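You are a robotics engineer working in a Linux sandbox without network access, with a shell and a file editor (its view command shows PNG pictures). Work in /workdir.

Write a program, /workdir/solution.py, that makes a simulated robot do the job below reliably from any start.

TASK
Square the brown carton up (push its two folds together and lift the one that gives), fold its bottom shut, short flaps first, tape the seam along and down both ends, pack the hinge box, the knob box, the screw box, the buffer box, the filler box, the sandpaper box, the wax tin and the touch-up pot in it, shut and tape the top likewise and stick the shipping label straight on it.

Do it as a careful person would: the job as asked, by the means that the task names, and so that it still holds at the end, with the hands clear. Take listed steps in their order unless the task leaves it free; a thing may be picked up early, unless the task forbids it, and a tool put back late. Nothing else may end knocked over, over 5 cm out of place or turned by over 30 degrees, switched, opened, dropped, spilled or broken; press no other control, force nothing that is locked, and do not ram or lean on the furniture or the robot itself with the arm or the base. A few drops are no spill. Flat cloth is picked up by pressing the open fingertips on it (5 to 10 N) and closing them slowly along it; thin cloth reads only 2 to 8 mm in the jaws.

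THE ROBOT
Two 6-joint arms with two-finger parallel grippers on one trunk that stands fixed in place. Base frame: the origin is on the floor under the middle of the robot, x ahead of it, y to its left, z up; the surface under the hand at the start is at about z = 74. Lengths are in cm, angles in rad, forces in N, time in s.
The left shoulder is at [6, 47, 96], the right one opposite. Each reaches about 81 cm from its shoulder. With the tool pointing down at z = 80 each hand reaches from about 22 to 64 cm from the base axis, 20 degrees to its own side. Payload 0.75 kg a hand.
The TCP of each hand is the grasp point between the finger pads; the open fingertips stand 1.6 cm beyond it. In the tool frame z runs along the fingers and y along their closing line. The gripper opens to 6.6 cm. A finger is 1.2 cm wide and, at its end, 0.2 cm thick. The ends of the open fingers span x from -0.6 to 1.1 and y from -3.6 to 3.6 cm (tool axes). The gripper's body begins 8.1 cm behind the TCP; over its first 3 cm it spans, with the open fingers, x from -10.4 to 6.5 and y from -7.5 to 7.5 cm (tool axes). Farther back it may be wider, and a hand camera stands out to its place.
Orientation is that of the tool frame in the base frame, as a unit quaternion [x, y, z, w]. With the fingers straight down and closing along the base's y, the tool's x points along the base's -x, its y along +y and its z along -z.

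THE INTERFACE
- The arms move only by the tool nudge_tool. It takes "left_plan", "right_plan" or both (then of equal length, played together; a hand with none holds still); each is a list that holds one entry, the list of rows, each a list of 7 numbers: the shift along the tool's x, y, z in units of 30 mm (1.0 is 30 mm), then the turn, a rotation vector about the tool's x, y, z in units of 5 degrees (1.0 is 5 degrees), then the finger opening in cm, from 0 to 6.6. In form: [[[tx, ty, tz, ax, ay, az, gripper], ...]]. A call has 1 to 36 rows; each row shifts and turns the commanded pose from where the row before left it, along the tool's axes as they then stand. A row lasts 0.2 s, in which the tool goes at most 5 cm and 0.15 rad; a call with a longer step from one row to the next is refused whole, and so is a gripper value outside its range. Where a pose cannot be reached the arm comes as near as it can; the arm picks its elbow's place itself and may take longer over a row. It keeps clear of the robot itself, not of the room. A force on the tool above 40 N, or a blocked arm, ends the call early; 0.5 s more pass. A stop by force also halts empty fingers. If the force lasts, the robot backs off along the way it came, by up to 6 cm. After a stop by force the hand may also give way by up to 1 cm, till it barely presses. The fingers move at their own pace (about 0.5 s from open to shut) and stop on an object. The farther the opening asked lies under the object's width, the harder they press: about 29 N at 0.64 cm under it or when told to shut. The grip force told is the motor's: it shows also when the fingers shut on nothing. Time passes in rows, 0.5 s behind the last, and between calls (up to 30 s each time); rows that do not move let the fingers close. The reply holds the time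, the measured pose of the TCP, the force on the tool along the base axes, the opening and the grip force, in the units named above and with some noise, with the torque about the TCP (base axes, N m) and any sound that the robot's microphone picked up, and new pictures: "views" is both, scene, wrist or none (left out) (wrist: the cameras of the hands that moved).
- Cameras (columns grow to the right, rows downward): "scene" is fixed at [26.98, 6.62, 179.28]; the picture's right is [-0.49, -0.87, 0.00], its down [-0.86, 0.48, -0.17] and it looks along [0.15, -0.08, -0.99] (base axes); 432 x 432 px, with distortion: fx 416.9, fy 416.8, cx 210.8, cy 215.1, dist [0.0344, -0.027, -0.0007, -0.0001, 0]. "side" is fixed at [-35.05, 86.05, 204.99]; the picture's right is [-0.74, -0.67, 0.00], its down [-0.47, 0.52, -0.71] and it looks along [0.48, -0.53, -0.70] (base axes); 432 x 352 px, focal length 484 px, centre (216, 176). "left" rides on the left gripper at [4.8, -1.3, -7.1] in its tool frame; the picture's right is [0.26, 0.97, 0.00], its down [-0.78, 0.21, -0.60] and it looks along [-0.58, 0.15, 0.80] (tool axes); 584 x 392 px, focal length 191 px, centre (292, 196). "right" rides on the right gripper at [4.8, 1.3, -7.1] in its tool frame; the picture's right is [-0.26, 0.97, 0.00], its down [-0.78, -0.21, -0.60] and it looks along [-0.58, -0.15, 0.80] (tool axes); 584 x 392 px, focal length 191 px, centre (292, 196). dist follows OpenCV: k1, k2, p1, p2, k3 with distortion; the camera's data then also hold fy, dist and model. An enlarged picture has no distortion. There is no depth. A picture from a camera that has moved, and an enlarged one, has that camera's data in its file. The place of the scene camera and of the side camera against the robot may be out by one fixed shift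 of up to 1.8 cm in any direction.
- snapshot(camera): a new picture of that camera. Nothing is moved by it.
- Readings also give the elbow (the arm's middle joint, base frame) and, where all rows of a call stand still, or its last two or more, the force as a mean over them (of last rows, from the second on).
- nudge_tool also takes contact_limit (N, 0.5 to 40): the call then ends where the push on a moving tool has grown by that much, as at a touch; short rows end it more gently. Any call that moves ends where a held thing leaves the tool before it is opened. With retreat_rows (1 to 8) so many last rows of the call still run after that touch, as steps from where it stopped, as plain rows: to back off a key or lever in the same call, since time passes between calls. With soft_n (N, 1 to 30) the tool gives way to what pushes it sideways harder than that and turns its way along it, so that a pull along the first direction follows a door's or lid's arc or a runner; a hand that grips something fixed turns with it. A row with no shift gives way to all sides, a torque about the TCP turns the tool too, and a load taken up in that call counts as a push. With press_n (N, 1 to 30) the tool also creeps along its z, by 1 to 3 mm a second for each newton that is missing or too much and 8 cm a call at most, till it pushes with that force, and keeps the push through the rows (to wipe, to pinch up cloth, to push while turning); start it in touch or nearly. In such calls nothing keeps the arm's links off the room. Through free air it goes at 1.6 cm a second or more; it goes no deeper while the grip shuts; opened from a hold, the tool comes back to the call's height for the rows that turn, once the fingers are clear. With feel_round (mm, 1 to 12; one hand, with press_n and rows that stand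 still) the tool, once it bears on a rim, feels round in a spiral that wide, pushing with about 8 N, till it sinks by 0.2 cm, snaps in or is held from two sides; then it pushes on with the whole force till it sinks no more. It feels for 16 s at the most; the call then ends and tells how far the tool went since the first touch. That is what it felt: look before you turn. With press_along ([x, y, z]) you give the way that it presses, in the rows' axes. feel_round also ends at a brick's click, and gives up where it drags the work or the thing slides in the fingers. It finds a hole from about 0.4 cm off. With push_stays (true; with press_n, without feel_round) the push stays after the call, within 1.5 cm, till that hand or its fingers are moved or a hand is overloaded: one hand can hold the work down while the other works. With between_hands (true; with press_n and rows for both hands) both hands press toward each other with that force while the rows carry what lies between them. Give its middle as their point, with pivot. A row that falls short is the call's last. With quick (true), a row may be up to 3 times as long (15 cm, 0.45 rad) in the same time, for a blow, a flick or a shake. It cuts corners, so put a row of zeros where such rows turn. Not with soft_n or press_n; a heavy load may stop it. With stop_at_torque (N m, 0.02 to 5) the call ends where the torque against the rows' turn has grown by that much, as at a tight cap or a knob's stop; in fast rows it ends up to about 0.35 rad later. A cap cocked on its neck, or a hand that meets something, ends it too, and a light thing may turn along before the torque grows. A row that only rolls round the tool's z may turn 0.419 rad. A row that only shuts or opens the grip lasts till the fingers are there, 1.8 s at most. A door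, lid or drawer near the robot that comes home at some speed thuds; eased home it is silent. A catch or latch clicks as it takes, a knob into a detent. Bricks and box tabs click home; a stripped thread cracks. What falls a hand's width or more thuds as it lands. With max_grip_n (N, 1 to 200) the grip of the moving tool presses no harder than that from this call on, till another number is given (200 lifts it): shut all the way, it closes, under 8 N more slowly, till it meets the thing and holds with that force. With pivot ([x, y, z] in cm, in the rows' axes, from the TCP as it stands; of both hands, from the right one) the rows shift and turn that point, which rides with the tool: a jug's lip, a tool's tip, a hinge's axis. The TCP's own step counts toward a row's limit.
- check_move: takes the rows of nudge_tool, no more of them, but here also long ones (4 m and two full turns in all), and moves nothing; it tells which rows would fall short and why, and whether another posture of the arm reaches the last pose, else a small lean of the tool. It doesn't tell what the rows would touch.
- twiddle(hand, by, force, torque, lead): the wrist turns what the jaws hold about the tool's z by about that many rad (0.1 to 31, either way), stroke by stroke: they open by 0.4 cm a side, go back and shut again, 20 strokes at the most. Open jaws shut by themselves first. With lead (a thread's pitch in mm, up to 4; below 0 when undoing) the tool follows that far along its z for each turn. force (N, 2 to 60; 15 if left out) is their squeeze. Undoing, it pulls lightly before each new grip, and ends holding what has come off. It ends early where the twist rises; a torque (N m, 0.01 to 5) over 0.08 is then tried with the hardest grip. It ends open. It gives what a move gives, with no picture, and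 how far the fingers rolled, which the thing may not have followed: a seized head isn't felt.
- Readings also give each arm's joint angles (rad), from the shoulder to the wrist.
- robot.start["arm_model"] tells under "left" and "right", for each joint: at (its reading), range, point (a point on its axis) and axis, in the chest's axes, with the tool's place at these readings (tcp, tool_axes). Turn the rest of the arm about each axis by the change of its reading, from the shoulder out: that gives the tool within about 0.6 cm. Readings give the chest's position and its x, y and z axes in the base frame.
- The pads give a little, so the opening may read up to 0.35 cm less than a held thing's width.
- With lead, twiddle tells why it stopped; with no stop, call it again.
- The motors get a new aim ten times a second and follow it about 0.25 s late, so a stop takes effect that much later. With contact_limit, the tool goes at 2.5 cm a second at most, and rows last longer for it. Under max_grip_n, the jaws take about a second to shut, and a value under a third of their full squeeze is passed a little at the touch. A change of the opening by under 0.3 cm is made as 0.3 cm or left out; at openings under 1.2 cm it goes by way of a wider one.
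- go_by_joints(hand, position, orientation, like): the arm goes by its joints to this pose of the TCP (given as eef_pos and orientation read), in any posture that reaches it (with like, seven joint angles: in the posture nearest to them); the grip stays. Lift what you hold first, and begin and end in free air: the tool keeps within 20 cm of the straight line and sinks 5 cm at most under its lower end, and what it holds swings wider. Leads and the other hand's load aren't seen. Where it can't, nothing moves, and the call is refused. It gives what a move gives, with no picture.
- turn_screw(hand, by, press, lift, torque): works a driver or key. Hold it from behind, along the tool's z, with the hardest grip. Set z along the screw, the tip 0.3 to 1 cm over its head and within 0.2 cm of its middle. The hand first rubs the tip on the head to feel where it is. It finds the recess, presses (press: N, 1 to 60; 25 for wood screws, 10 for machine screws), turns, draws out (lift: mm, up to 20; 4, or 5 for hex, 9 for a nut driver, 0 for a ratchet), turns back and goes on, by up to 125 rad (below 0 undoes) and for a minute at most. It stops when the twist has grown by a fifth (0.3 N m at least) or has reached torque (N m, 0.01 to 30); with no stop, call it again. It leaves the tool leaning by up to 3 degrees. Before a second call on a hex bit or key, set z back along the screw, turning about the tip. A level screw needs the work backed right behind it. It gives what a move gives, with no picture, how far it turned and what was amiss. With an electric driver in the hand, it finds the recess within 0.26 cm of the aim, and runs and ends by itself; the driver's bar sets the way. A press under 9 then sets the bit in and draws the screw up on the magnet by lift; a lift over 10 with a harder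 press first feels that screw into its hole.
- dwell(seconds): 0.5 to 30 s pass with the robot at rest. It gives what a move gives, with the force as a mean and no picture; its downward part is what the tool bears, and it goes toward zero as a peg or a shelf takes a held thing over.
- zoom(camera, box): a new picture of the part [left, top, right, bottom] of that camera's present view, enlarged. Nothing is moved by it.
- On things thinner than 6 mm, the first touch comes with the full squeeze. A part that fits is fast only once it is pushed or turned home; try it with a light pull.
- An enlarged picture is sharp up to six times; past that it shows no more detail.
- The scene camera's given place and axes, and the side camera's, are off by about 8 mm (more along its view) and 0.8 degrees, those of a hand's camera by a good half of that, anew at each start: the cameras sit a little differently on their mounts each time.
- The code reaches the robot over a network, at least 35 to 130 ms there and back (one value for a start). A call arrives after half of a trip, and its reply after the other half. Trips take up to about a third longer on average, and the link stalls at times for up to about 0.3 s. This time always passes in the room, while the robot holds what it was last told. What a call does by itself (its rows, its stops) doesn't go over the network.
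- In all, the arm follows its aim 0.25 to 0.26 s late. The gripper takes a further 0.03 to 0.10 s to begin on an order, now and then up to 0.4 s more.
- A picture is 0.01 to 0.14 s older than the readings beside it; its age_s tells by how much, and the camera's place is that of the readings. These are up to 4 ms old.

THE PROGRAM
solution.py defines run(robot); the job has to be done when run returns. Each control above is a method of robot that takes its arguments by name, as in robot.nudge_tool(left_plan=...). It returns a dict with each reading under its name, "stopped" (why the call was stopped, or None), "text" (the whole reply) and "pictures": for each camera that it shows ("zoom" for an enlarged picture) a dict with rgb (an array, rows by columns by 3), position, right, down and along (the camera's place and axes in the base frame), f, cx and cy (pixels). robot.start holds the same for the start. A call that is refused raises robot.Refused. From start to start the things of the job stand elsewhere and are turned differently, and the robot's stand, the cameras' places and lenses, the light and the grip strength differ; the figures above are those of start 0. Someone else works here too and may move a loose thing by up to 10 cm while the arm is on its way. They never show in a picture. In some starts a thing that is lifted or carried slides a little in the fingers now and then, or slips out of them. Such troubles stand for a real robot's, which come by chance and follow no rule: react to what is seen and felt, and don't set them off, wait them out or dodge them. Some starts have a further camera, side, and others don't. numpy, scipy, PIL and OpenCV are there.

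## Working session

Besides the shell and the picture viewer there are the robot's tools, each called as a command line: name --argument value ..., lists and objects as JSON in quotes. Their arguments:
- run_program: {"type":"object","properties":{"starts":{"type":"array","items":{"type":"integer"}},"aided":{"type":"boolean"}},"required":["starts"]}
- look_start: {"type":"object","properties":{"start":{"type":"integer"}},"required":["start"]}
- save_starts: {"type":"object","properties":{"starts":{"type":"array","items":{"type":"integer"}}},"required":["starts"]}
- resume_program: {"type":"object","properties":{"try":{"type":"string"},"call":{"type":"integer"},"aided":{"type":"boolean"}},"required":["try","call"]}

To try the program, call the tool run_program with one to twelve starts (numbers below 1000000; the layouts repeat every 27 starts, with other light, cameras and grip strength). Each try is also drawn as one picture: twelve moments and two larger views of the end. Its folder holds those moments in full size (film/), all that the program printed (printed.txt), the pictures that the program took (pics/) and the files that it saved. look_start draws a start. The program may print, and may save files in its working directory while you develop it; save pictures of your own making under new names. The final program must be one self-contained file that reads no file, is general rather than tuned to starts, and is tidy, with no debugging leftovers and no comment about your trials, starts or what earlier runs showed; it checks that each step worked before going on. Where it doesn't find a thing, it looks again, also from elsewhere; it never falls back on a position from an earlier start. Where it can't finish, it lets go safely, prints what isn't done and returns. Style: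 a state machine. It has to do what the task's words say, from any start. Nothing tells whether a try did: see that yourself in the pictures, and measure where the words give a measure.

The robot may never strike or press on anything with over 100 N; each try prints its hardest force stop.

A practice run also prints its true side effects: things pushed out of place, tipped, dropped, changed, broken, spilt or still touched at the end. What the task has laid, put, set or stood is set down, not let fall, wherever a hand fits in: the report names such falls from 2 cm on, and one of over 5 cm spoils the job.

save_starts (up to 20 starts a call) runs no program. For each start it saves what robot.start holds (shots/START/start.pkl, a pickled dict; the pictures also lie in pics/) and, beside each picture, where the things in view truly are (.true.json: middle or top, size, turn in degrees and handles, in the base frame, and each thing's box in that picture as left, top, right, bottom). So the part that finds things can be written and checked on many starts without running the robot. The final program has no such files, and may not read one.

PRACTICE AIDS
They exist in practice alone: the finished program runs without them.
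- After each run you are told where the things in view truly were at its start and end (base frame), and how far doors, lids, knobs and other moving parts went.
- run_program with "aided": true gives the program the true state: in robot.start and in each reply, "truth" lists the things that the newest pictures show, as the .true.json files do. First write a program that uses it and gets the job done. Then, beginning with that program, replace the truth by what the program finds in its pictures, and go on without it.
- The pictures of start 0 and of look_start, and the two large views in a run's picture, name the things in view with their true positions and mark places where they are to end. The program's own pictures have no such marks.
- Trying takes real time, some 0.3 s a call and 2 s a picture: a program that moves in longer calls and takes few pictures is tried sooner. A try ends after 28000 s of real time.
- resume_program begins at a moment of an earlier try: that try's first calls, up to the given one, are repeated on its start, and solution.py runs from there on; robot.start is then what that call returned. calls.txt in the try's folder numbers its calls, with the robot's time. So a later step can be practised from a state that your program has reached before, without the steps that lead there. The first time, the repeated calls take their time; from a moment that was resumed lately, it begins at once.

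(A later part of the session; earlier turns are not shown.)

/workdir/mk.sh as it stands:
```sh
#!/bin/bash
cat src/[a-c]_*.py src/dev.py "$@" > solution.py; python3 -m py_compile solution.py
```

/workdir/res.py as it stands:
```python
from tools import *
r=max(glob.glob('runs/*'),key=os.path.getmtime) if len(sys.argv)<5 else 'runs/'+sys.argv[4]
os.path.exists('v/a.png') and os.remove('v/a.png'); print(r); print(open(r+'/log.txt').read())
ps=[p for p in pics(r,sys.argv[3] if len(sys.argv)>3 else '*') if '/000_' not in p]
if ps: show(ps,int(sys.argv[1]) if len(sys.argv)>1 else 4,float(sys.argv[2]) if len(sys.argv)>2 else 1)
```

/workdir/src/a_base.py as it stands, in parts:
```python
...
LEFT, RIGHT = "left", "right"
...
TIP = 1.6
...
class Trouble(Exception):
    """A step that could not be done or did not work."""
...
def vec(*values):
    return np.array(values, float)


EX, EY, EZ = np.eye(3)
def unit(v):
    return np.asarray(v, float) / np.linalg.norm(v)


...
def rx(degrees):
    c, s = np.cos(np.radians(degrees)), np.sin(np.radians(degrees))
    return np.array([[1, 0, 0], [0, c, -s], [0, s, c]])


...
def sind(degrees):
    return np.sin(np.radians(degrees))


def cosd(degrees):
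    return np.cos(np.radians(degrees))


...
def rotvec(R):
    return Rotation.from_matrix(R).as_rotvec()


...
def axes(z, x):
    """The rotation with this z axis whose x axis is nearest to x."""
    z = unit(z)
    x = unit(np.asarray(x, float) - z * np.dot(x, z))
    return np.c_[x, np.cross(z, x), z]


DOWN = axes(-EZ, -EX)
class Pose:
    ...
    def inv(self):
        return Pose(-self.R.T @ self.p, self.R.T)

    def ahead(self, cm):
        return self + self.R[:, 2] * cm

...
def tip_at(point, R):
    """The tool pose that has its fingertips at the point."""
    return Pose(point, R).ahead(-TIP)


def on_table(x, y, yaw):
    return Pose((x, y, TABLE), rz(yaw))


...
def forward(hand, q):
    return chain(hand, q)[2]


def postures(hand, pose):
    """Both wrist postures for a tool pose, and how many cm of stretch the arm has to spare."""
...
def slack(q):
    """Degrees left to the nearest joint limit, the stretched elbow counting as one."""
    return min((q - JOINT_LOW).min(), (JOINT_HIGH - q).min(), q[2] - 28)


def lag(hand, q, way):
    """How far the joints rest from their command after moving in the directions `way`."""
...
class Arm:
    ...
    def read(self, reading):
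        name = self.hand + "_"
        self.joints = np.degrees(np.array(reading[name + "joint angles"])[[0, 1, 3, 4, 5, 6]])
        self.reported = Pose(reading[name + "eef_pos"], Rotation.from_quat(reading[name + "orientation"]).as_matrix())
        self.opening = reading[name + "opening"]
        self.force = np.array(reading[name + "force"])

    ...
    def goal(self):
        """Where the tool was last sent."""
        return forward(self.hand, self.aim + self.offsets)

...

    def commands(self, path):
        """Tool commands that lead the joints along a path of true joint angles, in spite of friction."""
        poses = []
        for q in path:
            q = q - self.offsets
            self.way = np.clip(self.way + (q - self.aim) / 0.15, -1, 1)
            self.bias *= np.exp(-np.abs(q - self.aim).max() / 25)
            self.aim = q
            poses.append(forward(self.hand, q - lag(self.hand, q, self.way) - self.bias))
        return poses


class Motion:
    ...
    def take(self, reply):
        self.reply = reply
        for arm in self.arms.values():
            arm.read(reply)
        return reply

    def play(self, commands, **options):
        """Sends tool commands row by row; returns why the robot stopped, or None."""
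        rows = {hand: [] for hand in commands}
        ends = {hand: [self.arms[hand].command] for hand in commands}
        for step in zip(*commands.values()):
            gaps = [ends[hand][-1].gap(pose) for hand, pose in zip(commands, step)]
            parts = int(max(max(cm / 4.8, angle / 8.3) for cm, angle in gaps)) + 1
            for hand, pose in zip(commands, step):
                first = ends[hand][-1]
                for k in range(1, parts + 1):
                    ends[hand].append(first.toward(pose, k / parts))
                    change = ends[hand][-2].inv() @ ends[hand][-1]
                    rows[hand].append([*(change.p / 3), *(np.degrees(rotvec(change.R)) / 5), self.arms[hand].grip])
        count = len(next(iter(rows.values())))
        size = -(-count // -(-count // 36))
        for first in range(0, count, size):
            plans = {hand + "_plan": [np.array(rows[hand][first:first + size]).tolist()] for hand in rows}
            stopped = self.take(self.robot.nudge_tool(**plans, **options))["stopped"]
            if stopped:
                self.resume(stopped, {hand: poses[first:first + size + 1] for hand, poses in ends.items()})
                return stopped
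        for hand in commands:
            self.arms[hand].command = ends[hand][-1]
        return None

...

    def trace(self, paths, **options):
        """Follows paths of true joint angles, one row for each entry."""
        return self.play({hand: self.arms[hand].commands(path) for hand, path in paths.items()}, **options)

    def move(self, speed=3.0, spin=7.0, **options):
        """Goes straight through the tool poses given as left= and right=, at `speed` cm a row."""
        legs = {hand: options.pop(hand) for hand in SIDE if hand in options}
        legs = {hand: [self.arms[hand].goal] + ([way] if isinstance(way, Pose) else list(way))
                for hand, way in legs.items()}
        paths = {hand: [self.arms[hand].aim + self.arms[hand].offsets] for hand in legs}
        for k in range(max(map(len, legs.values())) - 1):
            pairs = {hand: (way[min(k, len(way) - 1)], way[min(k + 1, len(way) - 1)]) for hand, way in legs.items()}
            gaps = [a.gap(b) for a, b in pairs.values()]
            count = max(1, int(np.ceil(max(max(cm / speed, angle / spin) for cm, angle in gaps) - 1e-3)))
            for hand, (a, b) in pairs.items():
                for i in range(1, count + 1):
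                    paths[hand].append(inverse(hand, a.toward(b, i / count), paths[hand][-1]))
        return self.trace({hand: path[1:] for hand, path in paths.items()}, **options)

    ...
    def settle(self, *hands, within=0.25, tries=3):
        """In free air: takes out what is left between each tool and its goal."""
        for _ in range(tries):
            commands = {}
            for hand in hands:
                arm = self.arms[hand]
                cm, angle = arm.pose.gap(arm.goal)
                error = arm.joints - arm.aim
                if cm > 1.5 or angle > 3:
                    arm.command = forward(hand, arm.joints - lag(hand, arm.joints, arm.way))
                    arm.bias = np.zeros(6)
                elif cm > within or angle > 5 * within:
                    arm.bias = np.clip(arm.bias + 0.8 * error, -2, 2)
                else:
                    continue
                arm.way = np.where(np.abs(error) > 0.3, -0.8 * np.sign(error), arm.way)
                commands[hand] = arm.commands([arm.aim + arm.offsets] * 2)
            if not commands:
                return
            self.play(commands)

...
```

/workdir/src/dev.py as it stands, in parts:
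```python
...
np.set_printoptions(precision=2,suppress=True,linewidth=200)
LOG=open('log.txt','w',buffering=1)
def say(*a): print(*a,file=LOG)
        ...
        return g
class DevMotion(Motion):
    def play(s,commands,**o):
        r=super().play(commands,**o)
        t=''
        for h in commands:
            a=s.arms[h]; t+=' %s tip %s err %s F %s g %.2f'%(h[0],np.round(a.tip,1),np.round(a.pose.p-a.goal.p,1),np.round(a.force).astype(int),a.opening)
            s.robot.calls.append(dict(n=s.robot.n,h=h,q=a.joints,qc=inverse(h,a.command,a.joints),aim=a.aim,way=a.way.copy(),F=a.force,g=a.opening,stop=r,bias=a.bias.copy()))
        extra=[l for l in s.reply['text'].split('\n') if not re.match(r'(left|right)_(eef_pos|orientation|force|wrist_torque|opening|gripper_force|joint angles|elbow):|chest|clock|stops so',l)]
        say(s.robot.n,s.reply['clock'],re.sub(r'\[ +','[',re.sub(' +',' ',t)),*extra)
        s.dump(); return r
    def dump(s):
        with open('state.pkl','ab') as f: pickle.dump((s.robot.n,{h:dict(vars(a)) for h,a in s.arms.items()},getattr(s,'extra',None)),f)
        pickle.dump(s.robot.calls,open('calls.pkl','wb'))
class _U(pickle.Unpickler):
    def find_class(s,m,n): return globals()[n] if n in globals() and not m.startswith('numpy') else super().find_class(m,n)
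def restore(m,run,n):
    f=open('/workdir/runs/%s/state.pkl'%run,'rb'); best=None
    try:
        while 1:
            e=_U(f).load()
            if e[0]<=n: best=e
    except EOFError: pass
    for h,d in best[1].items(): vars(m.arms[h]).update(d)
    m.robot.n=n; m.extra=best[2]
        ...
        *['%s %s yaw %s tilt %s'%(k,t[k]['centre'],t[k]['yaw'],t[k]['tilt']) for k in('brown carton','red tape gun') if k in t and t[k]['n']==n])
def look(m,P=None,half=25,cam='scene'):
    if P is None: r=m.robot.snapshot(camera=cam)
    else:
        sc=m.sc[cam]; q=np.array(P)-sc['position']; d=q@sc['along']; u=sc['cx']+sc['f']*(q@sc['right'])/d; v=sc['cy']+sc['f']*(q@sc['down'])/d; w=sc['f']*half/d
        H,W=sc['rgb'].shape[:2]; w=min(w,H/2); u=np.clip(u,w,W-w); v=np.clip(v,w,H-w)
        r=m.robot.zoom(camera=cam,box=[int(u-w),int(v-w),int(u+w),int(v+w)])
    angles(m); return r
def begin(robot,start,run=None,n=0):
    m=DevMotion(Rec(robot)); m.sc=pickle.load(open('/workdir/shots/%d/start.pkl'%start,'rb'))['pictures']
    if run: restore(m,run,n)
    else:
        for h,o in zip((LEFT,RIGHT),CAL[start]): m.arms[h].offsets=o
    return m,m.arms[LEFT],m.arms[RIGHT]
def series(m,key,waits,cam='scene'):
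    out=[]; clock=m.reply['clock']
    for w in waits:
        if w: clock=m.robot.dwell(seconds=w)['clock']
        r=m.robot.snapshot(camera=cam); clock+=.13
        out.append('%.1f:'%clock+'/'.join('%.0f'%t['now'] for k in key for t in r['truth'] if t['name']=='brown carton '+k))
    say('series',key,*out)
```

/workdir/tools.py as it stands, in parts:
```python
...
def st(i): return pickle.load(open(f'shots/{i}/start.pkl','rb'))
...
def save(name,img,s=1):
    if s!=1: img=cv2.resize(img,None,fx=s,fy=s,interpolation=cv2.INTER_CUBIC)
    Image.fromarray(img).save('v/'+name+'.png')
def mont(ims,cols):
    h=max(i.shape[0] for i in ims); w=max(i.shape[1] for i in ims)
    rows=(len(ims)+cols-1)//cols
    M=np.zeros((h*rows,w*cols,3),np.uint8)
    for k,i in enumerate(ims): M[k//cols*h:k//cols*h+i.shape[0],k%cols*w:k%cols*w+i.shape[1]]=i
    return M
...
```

```bash
cd /workdir; python3 - <<'E'
s=open('src/a_base.py').read()
old=s[s.index('            stopped = self.take(self.robot.nudge_tool'):s.index('    def trace(')]
new='''            reply = self.take(self.robot.nudge_tool(**plans, **options))
            short = re.search(r".*out of reach.*", reply["text"])
            stopped = reply["stopped"] or short and short.group()
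            if stopped:
                self.resume(stopped, {hand: poses[first:first + size + 1] for hand, poses in ends.items()})
                return stopped
        for hand in commands:
            self.arms[hand].command = ends[hand][-1]
        return None

    def resume(self, why, ends):
        """Finds where the commands stand after a stop."""
        row = re.search(r"row (\\d+)", why)
        for hand, poses in ends.items():
            arm = self.arms[hand]
            k = min(int(row.group(1)), len(poses) - 1) if row else 0
            arm.command = arm.reported
            if "out of reach" in why:
                arm.command = arm.resting_command() if hand + " hand out of reach" in self.reply["text"] else poses[k]
            elif row and "row's line" in why:
                way = poses[k].p - poses[k - 1].p
                arm.command = poses[k]
                if np.linalg.norm(way) > 0.02:
                    arm.command = poses[k] + unit(way) * (unit(way) @ (arm.reported.p - poses[k].p))
            arm.aim = arm.joints.copy()

'''
s=s.replace(old,new)
s=s.replace("arm.command = forward(hand, arm.joints - lag(hand, arm.joints, arm.way))","arm.command = arm.resting_command()")
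s=s.replace('''    def commands(self, path):''','''    def resting_command(self):
        """The command under which the arm would rest where it is."""
        return forward(self.hand, self.joints - lag(self.hand, self.joints, self.way))

    def commands(self, path):''')
open('src/a_base.py','w').write(s)
s=open('src/dev.py').read()
s=s.replace("|chest|clock|stops so'","|chest|clock|stops so|(left|right) joints allow'")
open('src/dev.py','w').write(s)
E
cat > exp/e3.py <<'E'
def run(robot):
    m,L,R=begin(robot,2,'016_start2',41)
    K=on_table(40.9,-10.2,-1); c=K@vec(0,-3,8)
    B=K@vec(0,-12,.3)
    RL=axes(K.R@unit((.8,-.35,-.6)),EZ)
    P=K@vec(-12,3,.4)
    say(postures(LEFT,tip_at(P,RL)))
    def fork(a,r=17.,back=0):
        C=B+K.R@vec(0,-r*cosd(a),r*sind(a)); Rr=K.R@rx(np.interp(a,[45,90,150],[55,35,10]))@DOWN
        return Pose(C,Rr).ahead(-back-.3)
    R.grip=3
    m.move(left=[L.goal+vec(0,0,14),tip_at(P+vec(-6,10,14),RL),tip_at(P+vec(-4,0,4),RL),tip_at(P+vec(0,0,1.5),RL)],right=[R.goal+vec(0,-12,0),fork(45,back=8),fork(45,back=3)])
    m.move(left=tip_at(P+vec(0,0,-1),RL),speed=1)
    look(m,c,32)
    for top in (90,120,150):
        m.move(right=fork(45,back=3))
        m.move(right=[fork(a) for a in np.arange(45,top+1,5)],speed=1.5)
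        look(m,c,32)
        m.move(right=[fork(a) for a in np.arange(top,44,-5)]+[fork(45,back=4)],speed=1.5)
        look(m,c,32)
        series(m,['left wall'],[2])
E
./mk.sh exp/e3.py; tail -1 runs/016_start2/calls.txt
```

```text
41 97.4 s snapshot
```

resume_program --try "016_start2" --call 41 --aided true

```text
start 2: the program ran to its end; ended at 141 s after 24 calls; force stops 0; side effects: none; picture: runs/022_start2/film.png
truly, at the start (base frame, cm): brown carton middle [41.0, -3.5, 74.2], turned -90.0 degrees; hinge box middle [37.1, 13.9, 75.8], turned -92.0 degrees; brown carton inside top [36.5, -3.5, 82.8], turned -90.0 degrees; knob box middle [27.5, 25.7, 76.0], turned 158.0 degrees; screw box middle [65.2, 21.4, 75.4], turned -83.0 degrees; buffer box middle [35.7, 29.5, 75.1], turned -169.0 degrees; filler box middle [52.3, 16.1, 75.1], turned -78.0 degrees; sandpaper box middle [47.8, 30.5, 75.2], turned -45.0 degrees; wax tin middle [61.5, -5.5, 75.3], turned -15.0 degrees; touch-up pot middle [36.5, 22.1, 76.0], turned -11.0 degrees; shipping label middle [65.5, -28.0, 81.5], turned -90.0 degrees; brown carton back bottom flap middle [31.6, -20.5, 75.2], turned to 0.0 degrees (shut 90.0, open 0.0); brown carton front bottom flap middle [31.6, -3.5, 74.2], turned to 0.0 degrees (shut 90.0, open 0.0); end rail middle [39.0, 42.5, 84.3], turned -90.0 degrees; brown carton left bottom flap middle [32.0, 0.0, 74.9], turned to 0.0 degrees (shut 90.0, open 0.0); brown carton back wall middle [41.0, -20.5, 75.2], turned to 178.0 degrees (shut 90.0, open 0.0)
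truly, at the end (base frame, cm): brown carton middle [41.2, -4.1, 74.2], turned -92.0 degrees; hinge box middle [37.1, 13.9, 75.8], turned -92.0 degrees; brown carton inside top [36.7, -3.9, 82.8], turned -92.0 degrees; knob box middle [27.5, 25.7, 76.0], turned 158.0 degrees; screw box middle [65.2, 21.4, 75.4], turned -83.0 degrees; buffer box middle [35.7, 29.5, 75.1], turned -169.0 degrees; filler box middle [52.3, 16.1, 75.1], turned -78.0 degrees; sandpaper box middle [47.8, 30.5, 75.2], turned -45.0 degrees; wax tin middle [61.5, -5.5, 75.3], turned -15.0 degrees; touch-up pot middle [36.5, 22.1, 76.0], turned -11.0 degrees; shipping label middle [65.5, -28.0, 81.5], turned -90.0 degrees; brown carton left bottom flap middle [32.4, 0.7, 78.3], turned to -0.0 degrees (shut 90.0, open 0.0); brown carton left wall middle [41.4, 0.4, 78.3], turned to 26.4 degrees (shut 90.0, open 0.0); red tape gun middle [44.9, -46.1, 76.9], turned 10.0 degrees; brown carton right wall middle [40.4, -23.8, 78.0], turned to 26.4 degrees (shut 90.0, open 0.0); brown carton front bottom flap middle [31.8, -3.7, 74.2], turned to 0.1 degrees (shut 90.0, open 0.0)
truly, parts that move: brown carton back bottom flap turns from 90 (shut) to 0 (open) degrees: 0 at the start, 0 to 0 on the way, 0 at the end; brown carton front bottom flap turns from 90 (shut) to 0 (open) degrees: 0 at the start, 0 to 0.1 on the way, 0.1 at the end; brown carton left bottom flap turns from 90 (shut) to 0 (open) degrees: 0 at the start, 0 to 0 on the way, -0 at the end; brown carton back wall turns from 90 (shut) to 0 (open) degrees: 178 at the start, 74.2 to 178 on the way, 152.5 at the end; brown carton left wall turns from 90 (shut) to 0 (open) degrees: 16.1 at the start, 16.1 to 105.8 on the way, 26.4 at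 the end; brown carton right wall turns from 90 (shut) to 0 (open) degrees: 16.1 at the start, 16.1 to 105.8 on the way, 26.4 at the end; brown carton left top flap turns from 90 (shut) to 0 (open) degrees: 0 at the start, 0 to 0 on the way, -0 at the end; brown carton right bottom flap turns from 90 (shut) to 0 (open) degrees: -0 at the start, -0 to -0 on the way, -0 at the end
```

```bash
cd /workdir; python3 res.py 4 .8 '*zoom'
```

```text
runs/022_start2
([array([ 81.73,  52.74,  86.59, -87.56,  43.84, -52.19]), array([ 81.73,  52.74,  86.59,  92.44, -43.84, 127.81])], np.float64(12.609280528183035))
42 101.5  l tip [32.4 4.8 88.5] err [0. 0. 0.] F [5 -5 -2] g 0.00 r tip [41.1 -36.7 92.9] err [0. 0. 0.] F [1 0 2] g 3.01 left hand out of reach, approached as far as the arm can: row 17 (row 17: joint 4 at its end (1 is at the shoulder); short by 0.6 cm and 0.07 rad)
43 102.4  l tip [32.3 4.7 88.5] err [0. 0. 0.] F [2 -3 -2] g 0.00 left hand out of reach, approached as far as the arm can: row 1 (row 1: joint 4 at its end (1 is at the shoulder); short by 0.8 cm and 0.052 rad)
    back wall 135 | left bottom flap -0 | left wall 45 | right top flap -0 | right wall 45 brown carton [40.9, -10.2, 74.2] yaw -91.0 tilt 0
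45 104.0  r tip [40.6 -35.4 87.6] err [0.1 0.2 0.3] F [1 0 2] g 3.01
46 106.9  r tip [40.9 -21.3 90.8] err [0.2 0.1 0.6] F [-4 -2 0] g 3.01
    back bottom flap 0 | back top flap 0 | back wall 135 | left bottom flap -0 | right wall 45 brown carton [41.0, -7.1, 74.2] yaw -92.0 tilt 0
48 110.2  r tip [40.5 -36.1 88. ] err [0.1 0.3 0.1] F [0 0 -4] g 3.01
    left bottom flap -0 | left wall 45 | right bottom flap -0 | right wall 45 brown carton [41.0, -7.1, 74.2] yaw -92.0 tilt 0 red tape gun [44.9, -46.1, 76.9] yaw 10.0 tilt 0
series ['left wall'] 113.1:45
52 114.0  r tip [40.5 -35.4 87.7] err [0.1 0.2 0.4] F [0 -1 4] g 3.01
53 118.1  r tip [40.9 -13.1 88.4] err [0.1 0.1 0.6] F [-6 -5 -1] g 3.01
    back bottom flap 0 | back top flap 0 | back wall 135 | left bottom flap -0 | left wall 45 brown carton [41.0, -7.1, 74.2] yaw -92.0 tilt 0
55 122.7  r tip [40.6 -36.3 88. ] err [0.1 0.1 0.1] F [0 1 -5] g 3.01
    left bottom flap -0 | left wall 45 | right top flap -0 | right wall 45 brown carton [41.0, -7.1, 74.2] yaw -92.0 tilt 0 red tape gun [44.9, -46.1, 76.9] yaw 10.0 tilt 0
series ['left wall'] 125.6:45
59 126.6  r tip [40.6 -35.5 87.7] err [0.1 0.1 0.4] F [0 0 2] g 3.01
60 131.9  r tip [41.2 -7.2 82.3] err [0.2 0.1 0.8] F [-6 -7 0] g 3.01
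    back wall 152 | front bottom flap 0 | left bottom flap -0 | left top flap -0 | left wall 28 brown carton [41.2, -4.1, 74.2] yaw -92.0 tilt 0
62 137.7  r tip [40.6 -36.2 88. ] err [0.1 0.2 0.1] F [0 0 -5] g 3.01
    front bottom flap 0 | left bottom flap -0 | left wall 26 | right wall 26 brown carton [41.2, -4.1, 74.2] yaw -92.0 tilt 0 red tape gun [44.9, -46.1, 76.9] yaw 10.0 tilt 0
series ['left wall'] 140.5:26
```

View /workdir/v/a.png

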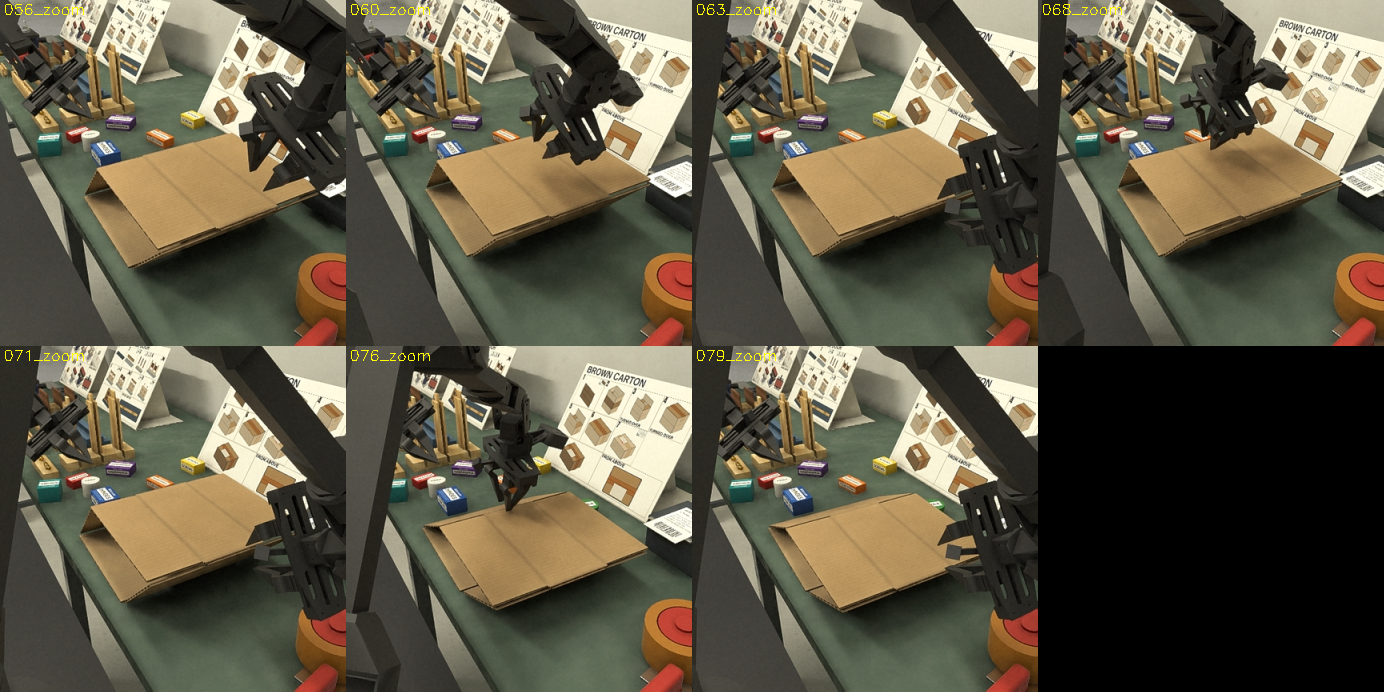

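```bash
cd /workdir; python3 - <<'E'
s=open('src/a_base.py').read()
old=s[s.index('        return self.play({hand: self.arms[hand].commands(path) for'):s.index('    def move(')]
new='''        joints = np.stack([np.vstack([self.arms[hand].aim + self.arms[hand].offsets, path])
                           for hand, path in paths.items()])
        parts = np.ceil(np.abs(np.diff(joints, axis=1)).max(axis=(0, 2)) / 11 + 1e-6).astype(int)
        return self.play({hand: self.arms[hand].commands(
            [q for a, b, n in zip(path, path[1:], parts) for q in np.linspace(a, b, n + 1)[1:]])
            for hand, path in zip(paths, joints)}, **options)

'''
s=s.replace(old,new)
open('src/a_base.py','w').write(s)
s=open('src/dev.py').read()
s=s.replace('''class DevMotion(Motion):
''','''HANDPTS=np.array([(x,y,z) for x in(-1.8,1.8) for y in(-7.6,7.6) for z in(-7.7,-10.1)]+[(6.2,y,z) for y in(-2.2,2.2) for z in(-7.5,-9.3)]+[(x,y,z) for x in(-6,-11.5) for y in(-2.5,2.5) for z in(-9.5,-14)])
class DevMotion(Motion):
    def trace(s,paths,**o):
        for h,p in paths.items():
            p=np.array(p); sl=[slack(q) for q in p]; k=int(np.argmin(sl)); w=[]
            if sl[k]<3 or p[:,2].max()>163: w.append('slack %.0f at %d/%d q=%s'%(sl[k],k,len(p),np.round(p[k])))
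            if np.abs(p[:,4]).min()<12: w.append('singular %.0f'%np.abs(p[:,4]).min())
            P=np.concatenate([forward(h,q)@HANDPTS for q in p]); P=P[P[:,0]>21]
            if len(P) and P[:,2].min()<75: w.append('table %.1f'%P[:,2].min())
            if w: say('  WARN',h,*w)
        return super().trace(paths,**o)
''')
s=s.replace("def look(m,P=None,half=25,cam='scene'):\n","def look(m,P=None,half=25,cam='scene'):\n    if DRY: return\n")
s=s.replace("    out=[]; clock=m.reply['clock']\n","    if DRY: return\n    out=[]; clock=m.reply['clock']\n")
s=s.replace("LOG=open","DRY=bool(os.environ.get('DRY'))\nLOG=open")
s=s.replace("    if run: restore(m,run,n)\n","    if run:\n        restore(m,run,n)\n        if not DRY: m.take(robot.start) if 'clock' in robot.start else 0\n")
s=s.replace("    return m,m.arms[LEFT],m.arms[RIGHT]","    if DRY: robot.m=m\n    return m,m.arms[LEFT],m.arms[RIGHT]")
s=s.replace('''        r=super().play(commands,**o)
''','''        if DRY:
            for h in commands:
                a=s.arms[h]; a.joints=a.aim.copy(); a.command=commands[h][-1]; a.reported=forward(h,a.joints); a.opening=a.grip
            s.robot.n+=1; say(s.robot.n,*['%s tip %s q %s'%(h[0],np.round(s.arms[h].tip,1),np.round(s.arms[h].q).astype(int)) for h in commands]); return
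        r=super().play(commands,**o)
''')
open('src/dev.py','w').write(s)
E
cat > dry.py <<'E'
import os,sys,runpy,pickle
os.environ['DRY']='1'
class R:
    start=pickle.load(open('/workdir/shots/%s/start.pkl'%(sys.argv[2] if len(sys.argv)>2 else 2),'rb'))
    class Refused(Exception): pass
    def __getattr__(s,n): return lambda **k: dict(s.start)
os.makedirs('/tmp/dry',exist_ok=True); os.chdir('/tmp/dry')
try: runpy.run_path('/workdir/solution.py')['run'](R())
finally:
    L=open('log.txt').read().split('\n')
    if len(sys.argv)>1 and sys.argv[1]=='v': print('\n'.join(L))
    else: print('\n'.join(l+' -> '+L[i+1] for i,l in enumerate(L) if 'WARN' in l) or 'dry ok',len(L))
E
sed -i 's/RL=axes(K.R@unit((.8,-.35,-.6)),EZ)/RL=axes(K.R@unit((.6,-.35,-.7)),-EZ)/; s/022_start2/016_start2/' exp/e3.py; ./mk.sh exp/e3.py; python3 dry.py v
```

```text
([array([ 77.82,  48.43,  87.85, -74.64,  32.03, 108.91]), array([ 77.82,  48.43,  87.85, 105.36, -32.03, -71.09])], np.float64(13.02151664231323))
42 l tip [29.  -7.  75.9] q [ 78  46  88 -72  32 106] r tip [ 40.5 -35.6  87.3] q [-10  19 121  60  70 -47]
43 l tip [29.  -7.  73.4] q [ 78  50  87 -76  32 111]
44 r tip [ 40.5 -35.6  87.3] q [-10  19 121  60  70 -47]
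45 r tip [ 40.7 -21.5  90.2] q [ 21  11 112  43  51  -4]
46 r tip [ 40.4 -36.4  87.9] q [-12  18 120  58  71 -46]
47 r tip [ 40.5 -35.6  87.3] q [-10  19 121  60  70 -47]
48 r tip [ 40.8 -13.2  87.8] q [36 21 96 23 51 24]
49 r tip [ 40.4 -36.4  87.9] q [-12  18 120  58  71 -46]
50 r tip [ 40.5 -35.6  87.3] q [-10  19 121  60  70 -47]
51 r tip [41.  -7.3 81.5] q [46 38 78  8 57 43]
52 r tip [ 40.4 -36.4  87.9] q [-12  18 120  58  71 -46]
```

resume_program --try "016_start2" --call 41 --aided true

```text
start 2: the program ran to its end; ended at 141 s after 24 calls; force stops 0; side effects: none; picture: runs/023_start2/film.png
truly, at the start (base frame, cm): brown carton middle [41.0, -3.5, 74.2], turned -90.0 degrees; hinge box middle [37.1, 13.9, 75.8], turned -92.0 degrees; brown carton inside top [36.5, -3.5, 82.8], turned -90.0 degrees; knob box middle [27.5, 25.7, 76.0], turned 158.0 degrees; screw box middle [65.2, 21.4, 75.4], turned -83.0 degrees; buffer box middle [35.7, 29.5, 75.1], turned -169.0 degrees; filler box middle [52.3, 16.1, 75.1], turned -78.0 degrees; sandpaper box middle [47.8, 30.5, 75.2], turned -45.0 degrees; wax tin middle [61.5, -5.5, 75.3], turned -15.0 degrees; touch-up pot middle [36.5, 22.1, 76.0], turned -11.0 degrees; shipping label middle [65.5, -28.0, 81.5], turned -90.0 degrees; brown carton back bottom flap middle [31.6, -20.5, 75.2], turned to 0.0 degrees (shut 90.0, open 0.0); brown carton front bottom flap middle [31.6, -3.5, 74.2], turned to 0.0 degrees (shut 90.0, open 0.0); end rail middle [39.0, 42.5, 84.3], turned -90.0 degrees; brown carton left bottom flap middle [32.0, 0.0, 74.9], turned to 0.0 degrees (shut 90.0, open 0.0); brown carton back wall middle [41.0, -20.5, 75.2], turned to 178.0 degrees (shut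 90.0, open 0.0)
truly, at the end (base frame, cm): brown carton middle [41.2, -3.9, 74.2], turned -92.0 degrees; hinge box middle [37.1, 13.9, 75.8], turned -92.0 degrees; brown carton inside top [36.8, -3.7, 82.8], turned -92.0 degrees; knob box middle [27.5, 25.7, 76.0], turned 158.0 degrees; screw box middle [65.2, 21.4, 75.4], turned -83.0 degrees; buffer box middle [35.7, 29.5, 75.1], turned -169.0 degrees; filler box middle [52.3, 16.1, 75.1], turned -78.0 degrees; sandpaper box middle [47.8, 30.5, 75.2], turned -45.0 degrees; wax tin middle [61.5, -5.5, 75.3], turned -15.0 degrees; touch-up pot middle [36.5, 22.1, 76.0], turned -11.0 degrees; shipping label middle [65.5, -28.0, 81.5], turned -90.0 degrees; brown carton left bottom flap middle [32.4, 1.0, 78.3], turned to -0.0 degrees (shut 90.0, open 0.0); brown carton front bottom flap middle [31.8, -3.5, 74.2], turned to 0.1 degrees (shut 90.0, open 0.0); brown carton back bottom flap middle [31.3, -18.7, 82.1], turned to 0.0 degrees (shut 90.0, open 0.0); red tape gun middle [44.9, -46.1, 76.9], turned 10.0 degrees; brown carton right wall middle [40.5, -23.6, 78.0], turned to 26.3 degrees (shut 90.0, open 0.0)
truly, parts that move: brown carton back bottom flap turns from 90 (shut) to 0 (open) degrees: 0 at the start, 0 to 0 on the way, 0 at the end; brown carton front bottom flap turns from 90 (shut) to 0 (open) degrees: 0 at the start, 0 to 0.1 on the way, 0.1 at the end; brown carton left bottom flap turns from 90 (shut) to 0 (open) degrees: 0 at the start, 0 to 0 on the way, -0 at the end; brown carton back wall turns from 90 (shut) to 0 (open) degrees: 178 at the start, 135.1 to 178 on the way, 152.4 at the end; brown carton left wall turns from 90 (shut) to 0 (open) degrees: 44.8 at the start, 27.6 to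 44.8 on the way, 27.6 at the end; brown carton left top flap turns from 90 (shut) to 0 (open) degrees: -0 at the start, -0 to -0 on the way, -0 at the end; brown carton back top flap turns from 90 (shut) to 0 (open) degrees: 0 at the start, 0 to 0 on the way, 0 at the end; brown carton right wall turns from 90 (shut) to 0 (open) degrees: 44.8 at the start, 26.3 to 44.9 on the way, 26.3 at the end
```

```bash
cd /workdir; python3 res.py 4 .8 '*zoom'
```

```text
runs/023_start2
([array([ 77.82,  48.43,  87.85, -74.64,  32.03, 108.91]), array([ 77.82,  48.43,  87.85, 105.36, -32.03, -71.09])], np.float64(13.02151664231323))
42 102.9  l tip [24.9 -5.3 80.8] err [0. 0. 0.] F [-1 8 5] g 0.00 r tip [40.4 -35.4 87.5] err [0. 0. 0.] F [1 -2 2] g 3.01 left hand out of reach, approached as far as the arm can: row 24 (row 24: the arm would meet the robot's body; short by 2.5 cm and 0.0 rad)
43 103.7  l tip [24.9 -5.4 80.7] err [0. 0. 0.] F [-2 8 5] g 0.00 left hand out of reach, approached as far as the arm can: row 1 (row 1: the arm would meet the robot's body; short by 1.0 cm and 0.0 rad)
    back wall 135 | front bottom flap 0 | left bottom flap -0 | right bottom flap -0 | right wall 45 brown carton [40.9, -10.2, 74.2] yaw -91.0 tilt 0
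45 104.7  r tip [40.4 -35.4 87.4] err [-0. 0.2 0. ] F [-6 2 1] g 3.01
46 107.6  r tip [40.8 -21.4 90.7] err [0.1 0.1 0.5] F [-6 -3 0] g 3.01
    back bottom flap 0 | back top flap 0 | back wall 135 | front bottom flap 0 | left bottom flap -0 brown carton [41.0, -7.0, 74.2] yaw -92.0 tilt 0
48 111.0  r tip [40.5 -36.2 87.9] err [0. 0.2 0. ] F [0 1 -4] g 3.01
    back bottom flap 0 | front bottom flap 0 | left bottom flap -0 | right wall 45 brown carton [41.0, -7.0, 74.2] yaw -92.0 tilt 0 red tape gun [44.9, -46.1, 76.9] yaw 10.0 tilt 0
series ['left wall'] 113.9:
52 114.8  r tip [40.5 -35.4 87.8] err [0.1 0.2 0.4] F [2 -1 3] g 3.01
53 118.8  r tip [40.9 -13.1 88.3] err [0.1 0.1 0.5] F [-6 -4 0] g 3.01
    back bottom flap 0 | back top flap 0 | back wall 135 | front bottom flap 0 | left bottom flap -0 brown carton [41.0, -7.0, 74.2] yaw -92.0 tilt 0
55 123.4  r tip [40.5 -36.3 88. ] err [0.1 0.1 0.1] F [0 1 -5] g 3.01
    back bottom flap 0 | front bottom flap 0 | left bottom flap -0 | right wall 45 brown carton [41.0, -7.0, 74.2] yaw -92.0 tilt 0 red tape gun [44.9, -46.1, 76.9] yaw 10.0 tilt 0
series ['left wall'] 126.3:
59 127.2  r tip [40.7 -35.6 87.6] err [0.2 0. 0.3] F [0 -1 4] g 3.01
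60 132.4  r tip [41.2 -7.1 82.3] err [0.2 0.1 0.7] F [-6 -6 1] g 3.01
    back wall 152 | front bottom flap 0 | left bottom flap -0 | left top flap -0 | left wall 28 brown carton [41.2, -3.9, 74.2] yaw -92.0 tilt 0
62 138.2  r tip [40.5 -36.1 87.9] err [0.1 0.3 0. ] F [0 2 -4] g 3.01
    back bottom flap 0 | front bottom flap 0 | left bottom flap -0 | right wall 26 brown carton [41.2, -3.9, 74.2] yaw -92.0 tilt 0 red tape gun [44.9, -46.1, 76.9] yaw 10.0 tilt 0
series ['left wall'] 141.2:
```

View /workdir/v/a.png

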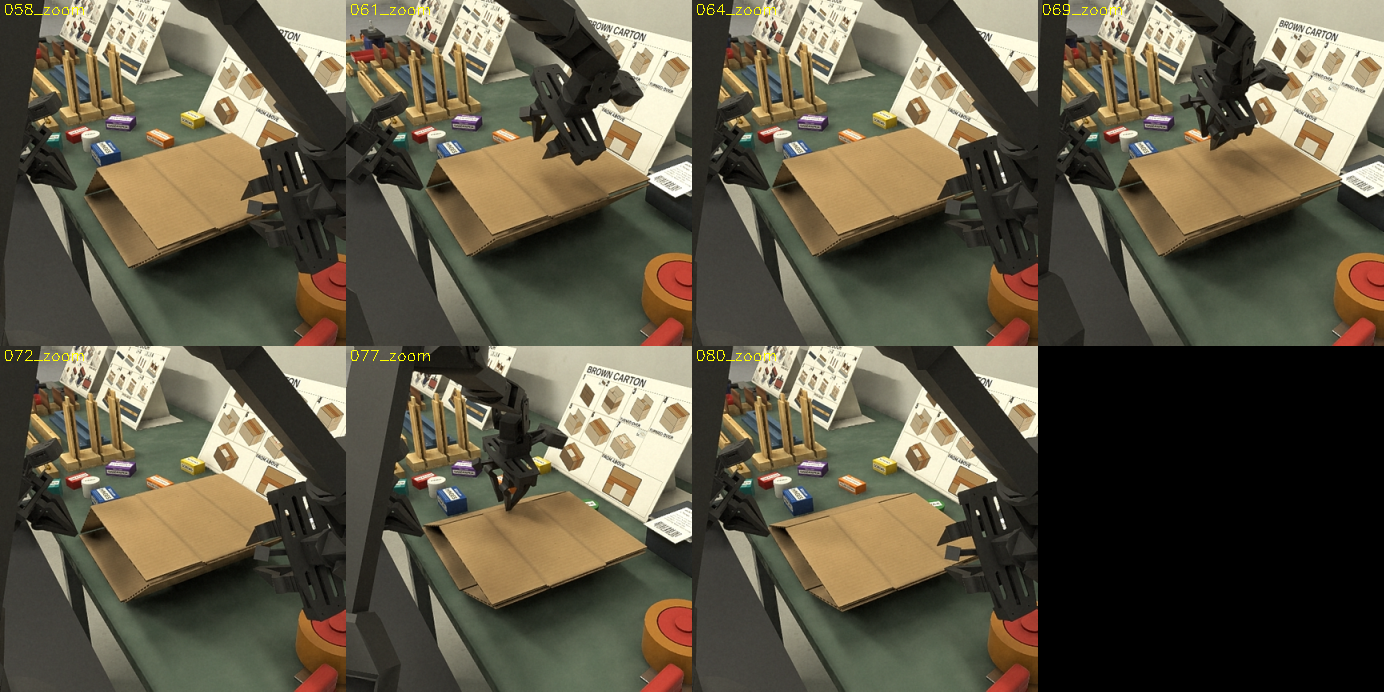

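```bash
cd /workdir; python3 - <<'E'
s=open('src/dev.py').read()
s=s.replace("        s.dump(); return r\n","        s.dump()\n        if r and 'row\\'s line' not in r and getattr(s,'strict',True): raise Trouble(r)\n        return r\n")
open('src/dev.py','w').write(s)
E
cat > exp/e5.py <<'E'
def run(robot):
    m,L,R=begin(robot,2)
    def probe(h,poses):
        cur=m.arms[h].command; rows=[]
        for p in poses:
            ch=cur.inv()@p; rows.append([*(ch.p/3),*(np.degrees(rotvec(ch.R))/5),0.]); cur=p
        t=robot.check_move(**{h+'_plan':[np.array(rows).tolist()]})['text']
        return t
    F=axes(EX,-EZ)
    first=True
    for name,Rr in (('fwd',F),('down',DOWN)):
      for z in (85,100,115):
        for y in (-22,-14,-7,0,5):
            w=[vec(x,y,z) for x in np.arange(28,-6,-1.)]
            t=probe(RIGHT,[Pose(p,Rr).ahead(20) for p in w])
            if first: say(t); first=False
            k=re.search(r'row (\d+): ([^;]*)',t)
            say(name,'wrist y',y,'z',z,'x',k and (29-int(k.group(1)),k.group(2)))
E
./mk.sh exp/e5.py
```

```text
(no output)
```

run_program --starts '[2]'

```text
start 2: the program ran to its end; ended at 4 s after 30 calls; force stops 0; side effects: none; picture: runs/024_start2/film.png
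truly, at the start (base frame, cm): brown carton middle [41.0, -3.5, 74.2], turned -90.0 degrees; hinge box middle [37.1, 13.9, 75.8], turned -92.0 degrees; brown carton inside top [36.5, -3.5, 82.8], turned -90.0 degrees; knob box middle [27.5, 25.7, 76.0], turned 158.0 degrees; screw box middle [65.2, 21.4, 75.4], turned -83.0 degrees; buffer box middle [35.7, 29.5, 75.1], turned -169.0 degrees; filler box middle [52.3, 16.1, 75.1], turned -78.0 degrees; sandpaper box middle [47.8, 30.5, 75.2], turned -45.0 degrees; wax tin middle [61.5, -5.5, 75.3], turned -15.0 degrees; touch-up pot middle [36.5, 22.1, 76.0], turned -11.0 degrees; shipping label middle [65.5, -28.0, 81.5], turned -90.0 degrees; brown carton back bottom flap middle [31.6, -20.5, 75.2], turned to 0.0 degrees (shut 90.0, open 0.0); brown carton front bottom flap middle [31.6, -3.5, 74.2], turned to 0.0 degrees (shut 90.0, open 0.0); end rail middle [39.0, 42.5, 84.3], turned -90.0 degrees; brown carton left bottom flap middle [32.0, 0.0, 74.9], turned to 0.0 degrees (shut 90.0, open 0.0); brown carton back wall middle [41.0, -20.5, 75.2], turned to 178.0 degrees (shut 90.0, open 0.0)
truly, at the end (base frame, cm): brown carton middle [41.0, -3.5, 74.2], turned -90.0 degrees; hinge box middle [37.1, 13.9, 75.8], turned -92.0 degrees; brown carton inside top [36.5, -3.5, 82.8], turned -90.0 degrees; knob box middle [27.5, 25.7, 76.0], turned 158.0 degrees; screw box middle [65.2, 21.4, 75.4], turned -83.0 degrees; buffer box middle [35.7, 29.5, 75.1], turned -169.0 degrees; filler box middle [52.3, 16.1, 75.1], turned -78.0 degrees; sandpaper box middle [47.8, 30.5, 75.2], turned -45.0 degrees; wax tin middle [61.5, -5.5, 75.3], turned -15.0 degrees; touch-up pot middle [36.5, 22.1, 76.0], turned -11.0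 degrees; shipping label middle [65.5, -28.0, 81.5], turned -90.0 degrees; brown carton back bottom flap middle [31.6, -20.5, 75.2], turned to 0.0 degrees (shut 90.0, open 0.0); brown carton front bottom flap middle [31.6, -3.5, 74.2], turned to 0.0 degrees (shut 90.0, open 0.0); end rail middle [39.0, 42.5, 84.3], turned -90.0 degrees; brown carton left bottom flap middle [32.0, 0.0, 74.9], turned to 0.0 degrees (shut 90.0, open 0.0); brown carton back wall middle [41.0, -20.5, 75.2], turned to 178.0 degrees (shut 90.0, open 0.0)
truly, parts that move: brown carton back bottom flap turns from 90 (shut) to 0 (open) degrees: 0 at the start, 0 to 0 on the way, 0 at the end; brown carton front bottom flap turns from 90 (shut) to 0 (open) degrees: 0 at the start, 0 to 0 on the way, 0 at the end; brown carton left bottom flap turns from 90 (shut) to 0 (open) degrees: 0 at the start, 0 to 0 on the way, 0 at the end; brown carton back wall turns from 90 (shut) to 0 (open) degrees: 178 at the start, 178 to 178 on the way, 178 at the end
```

```bash
cd /workdir; python3 res.py 4 .8 '*zoom' | cut -c1-400; python3 -c "
from tools import *
ims=[st(i)['pictures'][c]['rgb'] for i,c in ((0,'side'),(1,'scene'),(4,'scene'))]
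save('a',mont(ims,3))"
```

```text
runs/024_start2
right hand would fall short: row 13, 14, 15, 16, 17, 18, 19, 20, 21, 22, 23, 24, 25, 26, 27, 28, 29, 30, 31, 32, 33, 34 (row 13: the arm would meet the robot's body; short by 0.9 cm and 0.0 rad; no clear posture reaches the last pose from here; it does with the tool turned by [0.0, 0.524, 0.017] rad about the base axes)
fwd wrist y -22 z 85 x (16, "the arm would meet the robot's body")
fwd wrist y -14 z 85 x (18, "the arm would meet the robot's body")
fwd wrist y -7 z 85 x (18, "the arm would meet the robot's body")
fwd wrist y 0 z 85 x (18, "the arm would meet the robot's body")
fwd wrist y 5 z 85 x (18, "the arm would meet the robot's body")
fwd wrist y -22 z 100 x (-4, "the arm would meet the robot's body")
fwd wrist y -14 z 100 x None
fwd wrist y -7 z 100 x None
fwd wrist y 0 z 100 x None
fwd wrist y 5 z 100 x None
fwd wrist y -22 z 115 x (-3, "the arm would meet the robot's body")
fwd wrist y -14 z 115 x None
fwd wrist y -7 z 115 x None
fwd wrist y 0 z 115 x None
fwd wrist y 5 z 115 x None
down wrist y -22 z 85 x (20, "the arm would meet the robot's body")
down wrist y -14 z 85 x (20, "the arm would meet the robot's body")
down wrist y -7 z 85 x (20, "the arm would meet the robot's body")
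down wrist y 0 z 85 x (20, "the arm would meet the robot's body")
down wrist y 5 z 85 x (28, 'joint 2 at its end (1 is at the shoulder)')
down wrist y -22 z 100 x (18, "the arm would meet the robot's body")
down wrist y -14 z 100 x (18, "the arm would meet the robot's body")
down wrist y -7 z 100 x (18, "the arm would meet the robot's body")
down wrist y 0 z 100 x (18, "the arm would meet the robot's body")
down wrist y 5 z 100 x (18, "the arm would meet the robot's body")
down wrist y -22 z 115 x (-3, "the arm would meet the robot's body")
down wrist y -14 z 115 x None
down wrist y -7 z 115 x None
down wrist y 0 z 115 x None
down wrist y 5 z 115 x None
```

View /workdir/v/a.png

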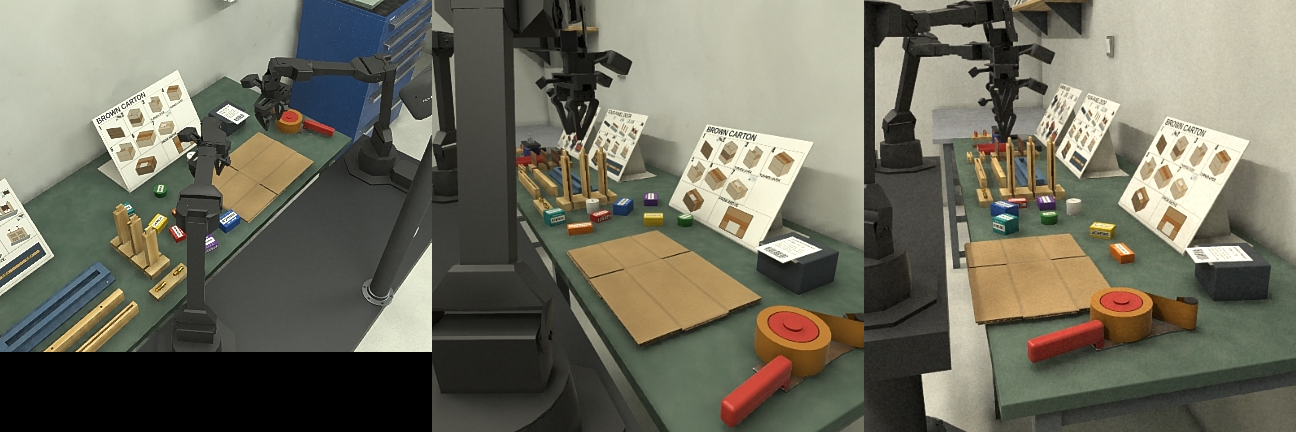

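```bash
cd /workdir; python3 - <<'E'
s=open('src/dev.py').read()
s=s.replace("P=np.concatenate([forward(h,q)@HANDPTS for q in p]); P=P[P[:,0]>21]","""P=np.concatenate([forward(h,q)@HANDPTS for q in p])
            if ((P[:,0]<16)&(P[:,2]<85)).any(): w.append('slab')
            P=P[P[:,0]>21]""")
s=s.replace("for z in(-9.5,-14)])","for z in(-9.5,-14)]+[(x,y,-21) for x in(-3,3) for y in(-3,3)])")
open('src/dev.py','w').write(s)
E
cat > exp/e3.py <<'E'
def run(robot):
    m,L,R=begin(robot,2,'014_start2',16)
    K=on_table(40.9,-10.1,-1); c=K@vec(0,2,8)
    B=K@vec(0,-12,.3)
    def C(a): return B+K.R@vec(1,-17*cosd(a),17*sind(a))
    # left finger presses on top, right one lets go, left drags
    RL=K.R@rx(-10)@DOWN
    def top(a,d): return tip_at(C(a)+K.R@vec(-2,13,-d),RL)
    m.move(right=tip_at(R.tip+vec(0,.3,-1.2),R.goal.R),speed=.5)
    m.move(left=[L.goal+vec(0,6,4),L.goal+vec(0,8,20)])
    look(m,c,32)
    m.move(left=[tip_at(top(100,-4).ahead(TIP).p+vec(0,4,0),K.R@rx(-25)@DOWN)])
    look(m,c,32)
E
./mk.sh exp/e3.py; python3 dry.py v
```

```text
17 r tip [ 42.4 -16.2  89.2] q [44 33 71 -8 84 45]
18 l tip [43.  15.5 93.7] q [30 17 93 28 59 17]
19 l tip [40.  -2.1 95. ] q [50 36 57 18 68 45]
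```

```bash
cd /workdir; cat > exp/e3.py <<'E'
def run(robot):
    m,L,R=begin(robot,2,'016_start2',41)
    K=on_table(40.9,-10.2,-1); c=K@vec(0,0,8)
    B=K@vec(0,-12,.3)
    RL=K.R@rx(-40)@DOWN
    P=K@vec(2,12.3,0)
    def fork(a,r=17.,back=0):
        C=B+K.R@vec(0,-r*cosd(a),r*sind(a)); Rr=K.R@rx(np.interp(a,[45,90,150],[55,30,10]))@DOWN
        return Pose(C,Rr).ahead(-back+np.interp(a,[45,90,150],[.3,.6,-.3]))
    R.grip=3
    m.move(left=[tip_at(P+vec(0,3,3),RL),tip_at(P+vec(0,1,2),RL),tip_at(P+vec(0,1,-.3),RL)],right=[R.goal+vec(0,-12,0),fork(45,back=8),fork(45,back=3)])
    m.move(left=tip_at(P+vec(0,0,-.3),RL),right=fork(45),speed=1)
    look(m,c,32)
    m.move(right=[fork(a) for a in np.arange(45,91,5)],speed=1.5)
    look(m,c,32)
    m.move(left=[L.goal+vec(0,4,6),L.goal+vec(-5,20,20)])
    look(m,c,32)
    m.move(right=[fork(a) for a in np.arange(90,151,5)],speed=1.5)
    look(m,c,32)
    m.move(right=[fork(a) for a in np.arange(150,89,-5)]+[fork(90,back=4)],speed=1.5)
    look(m,c,32)
    series(m,['left wall'],[2,10])
E
./mk.sh exp/e3.py; python3 dry.py
```

```text
dry ok 7
```

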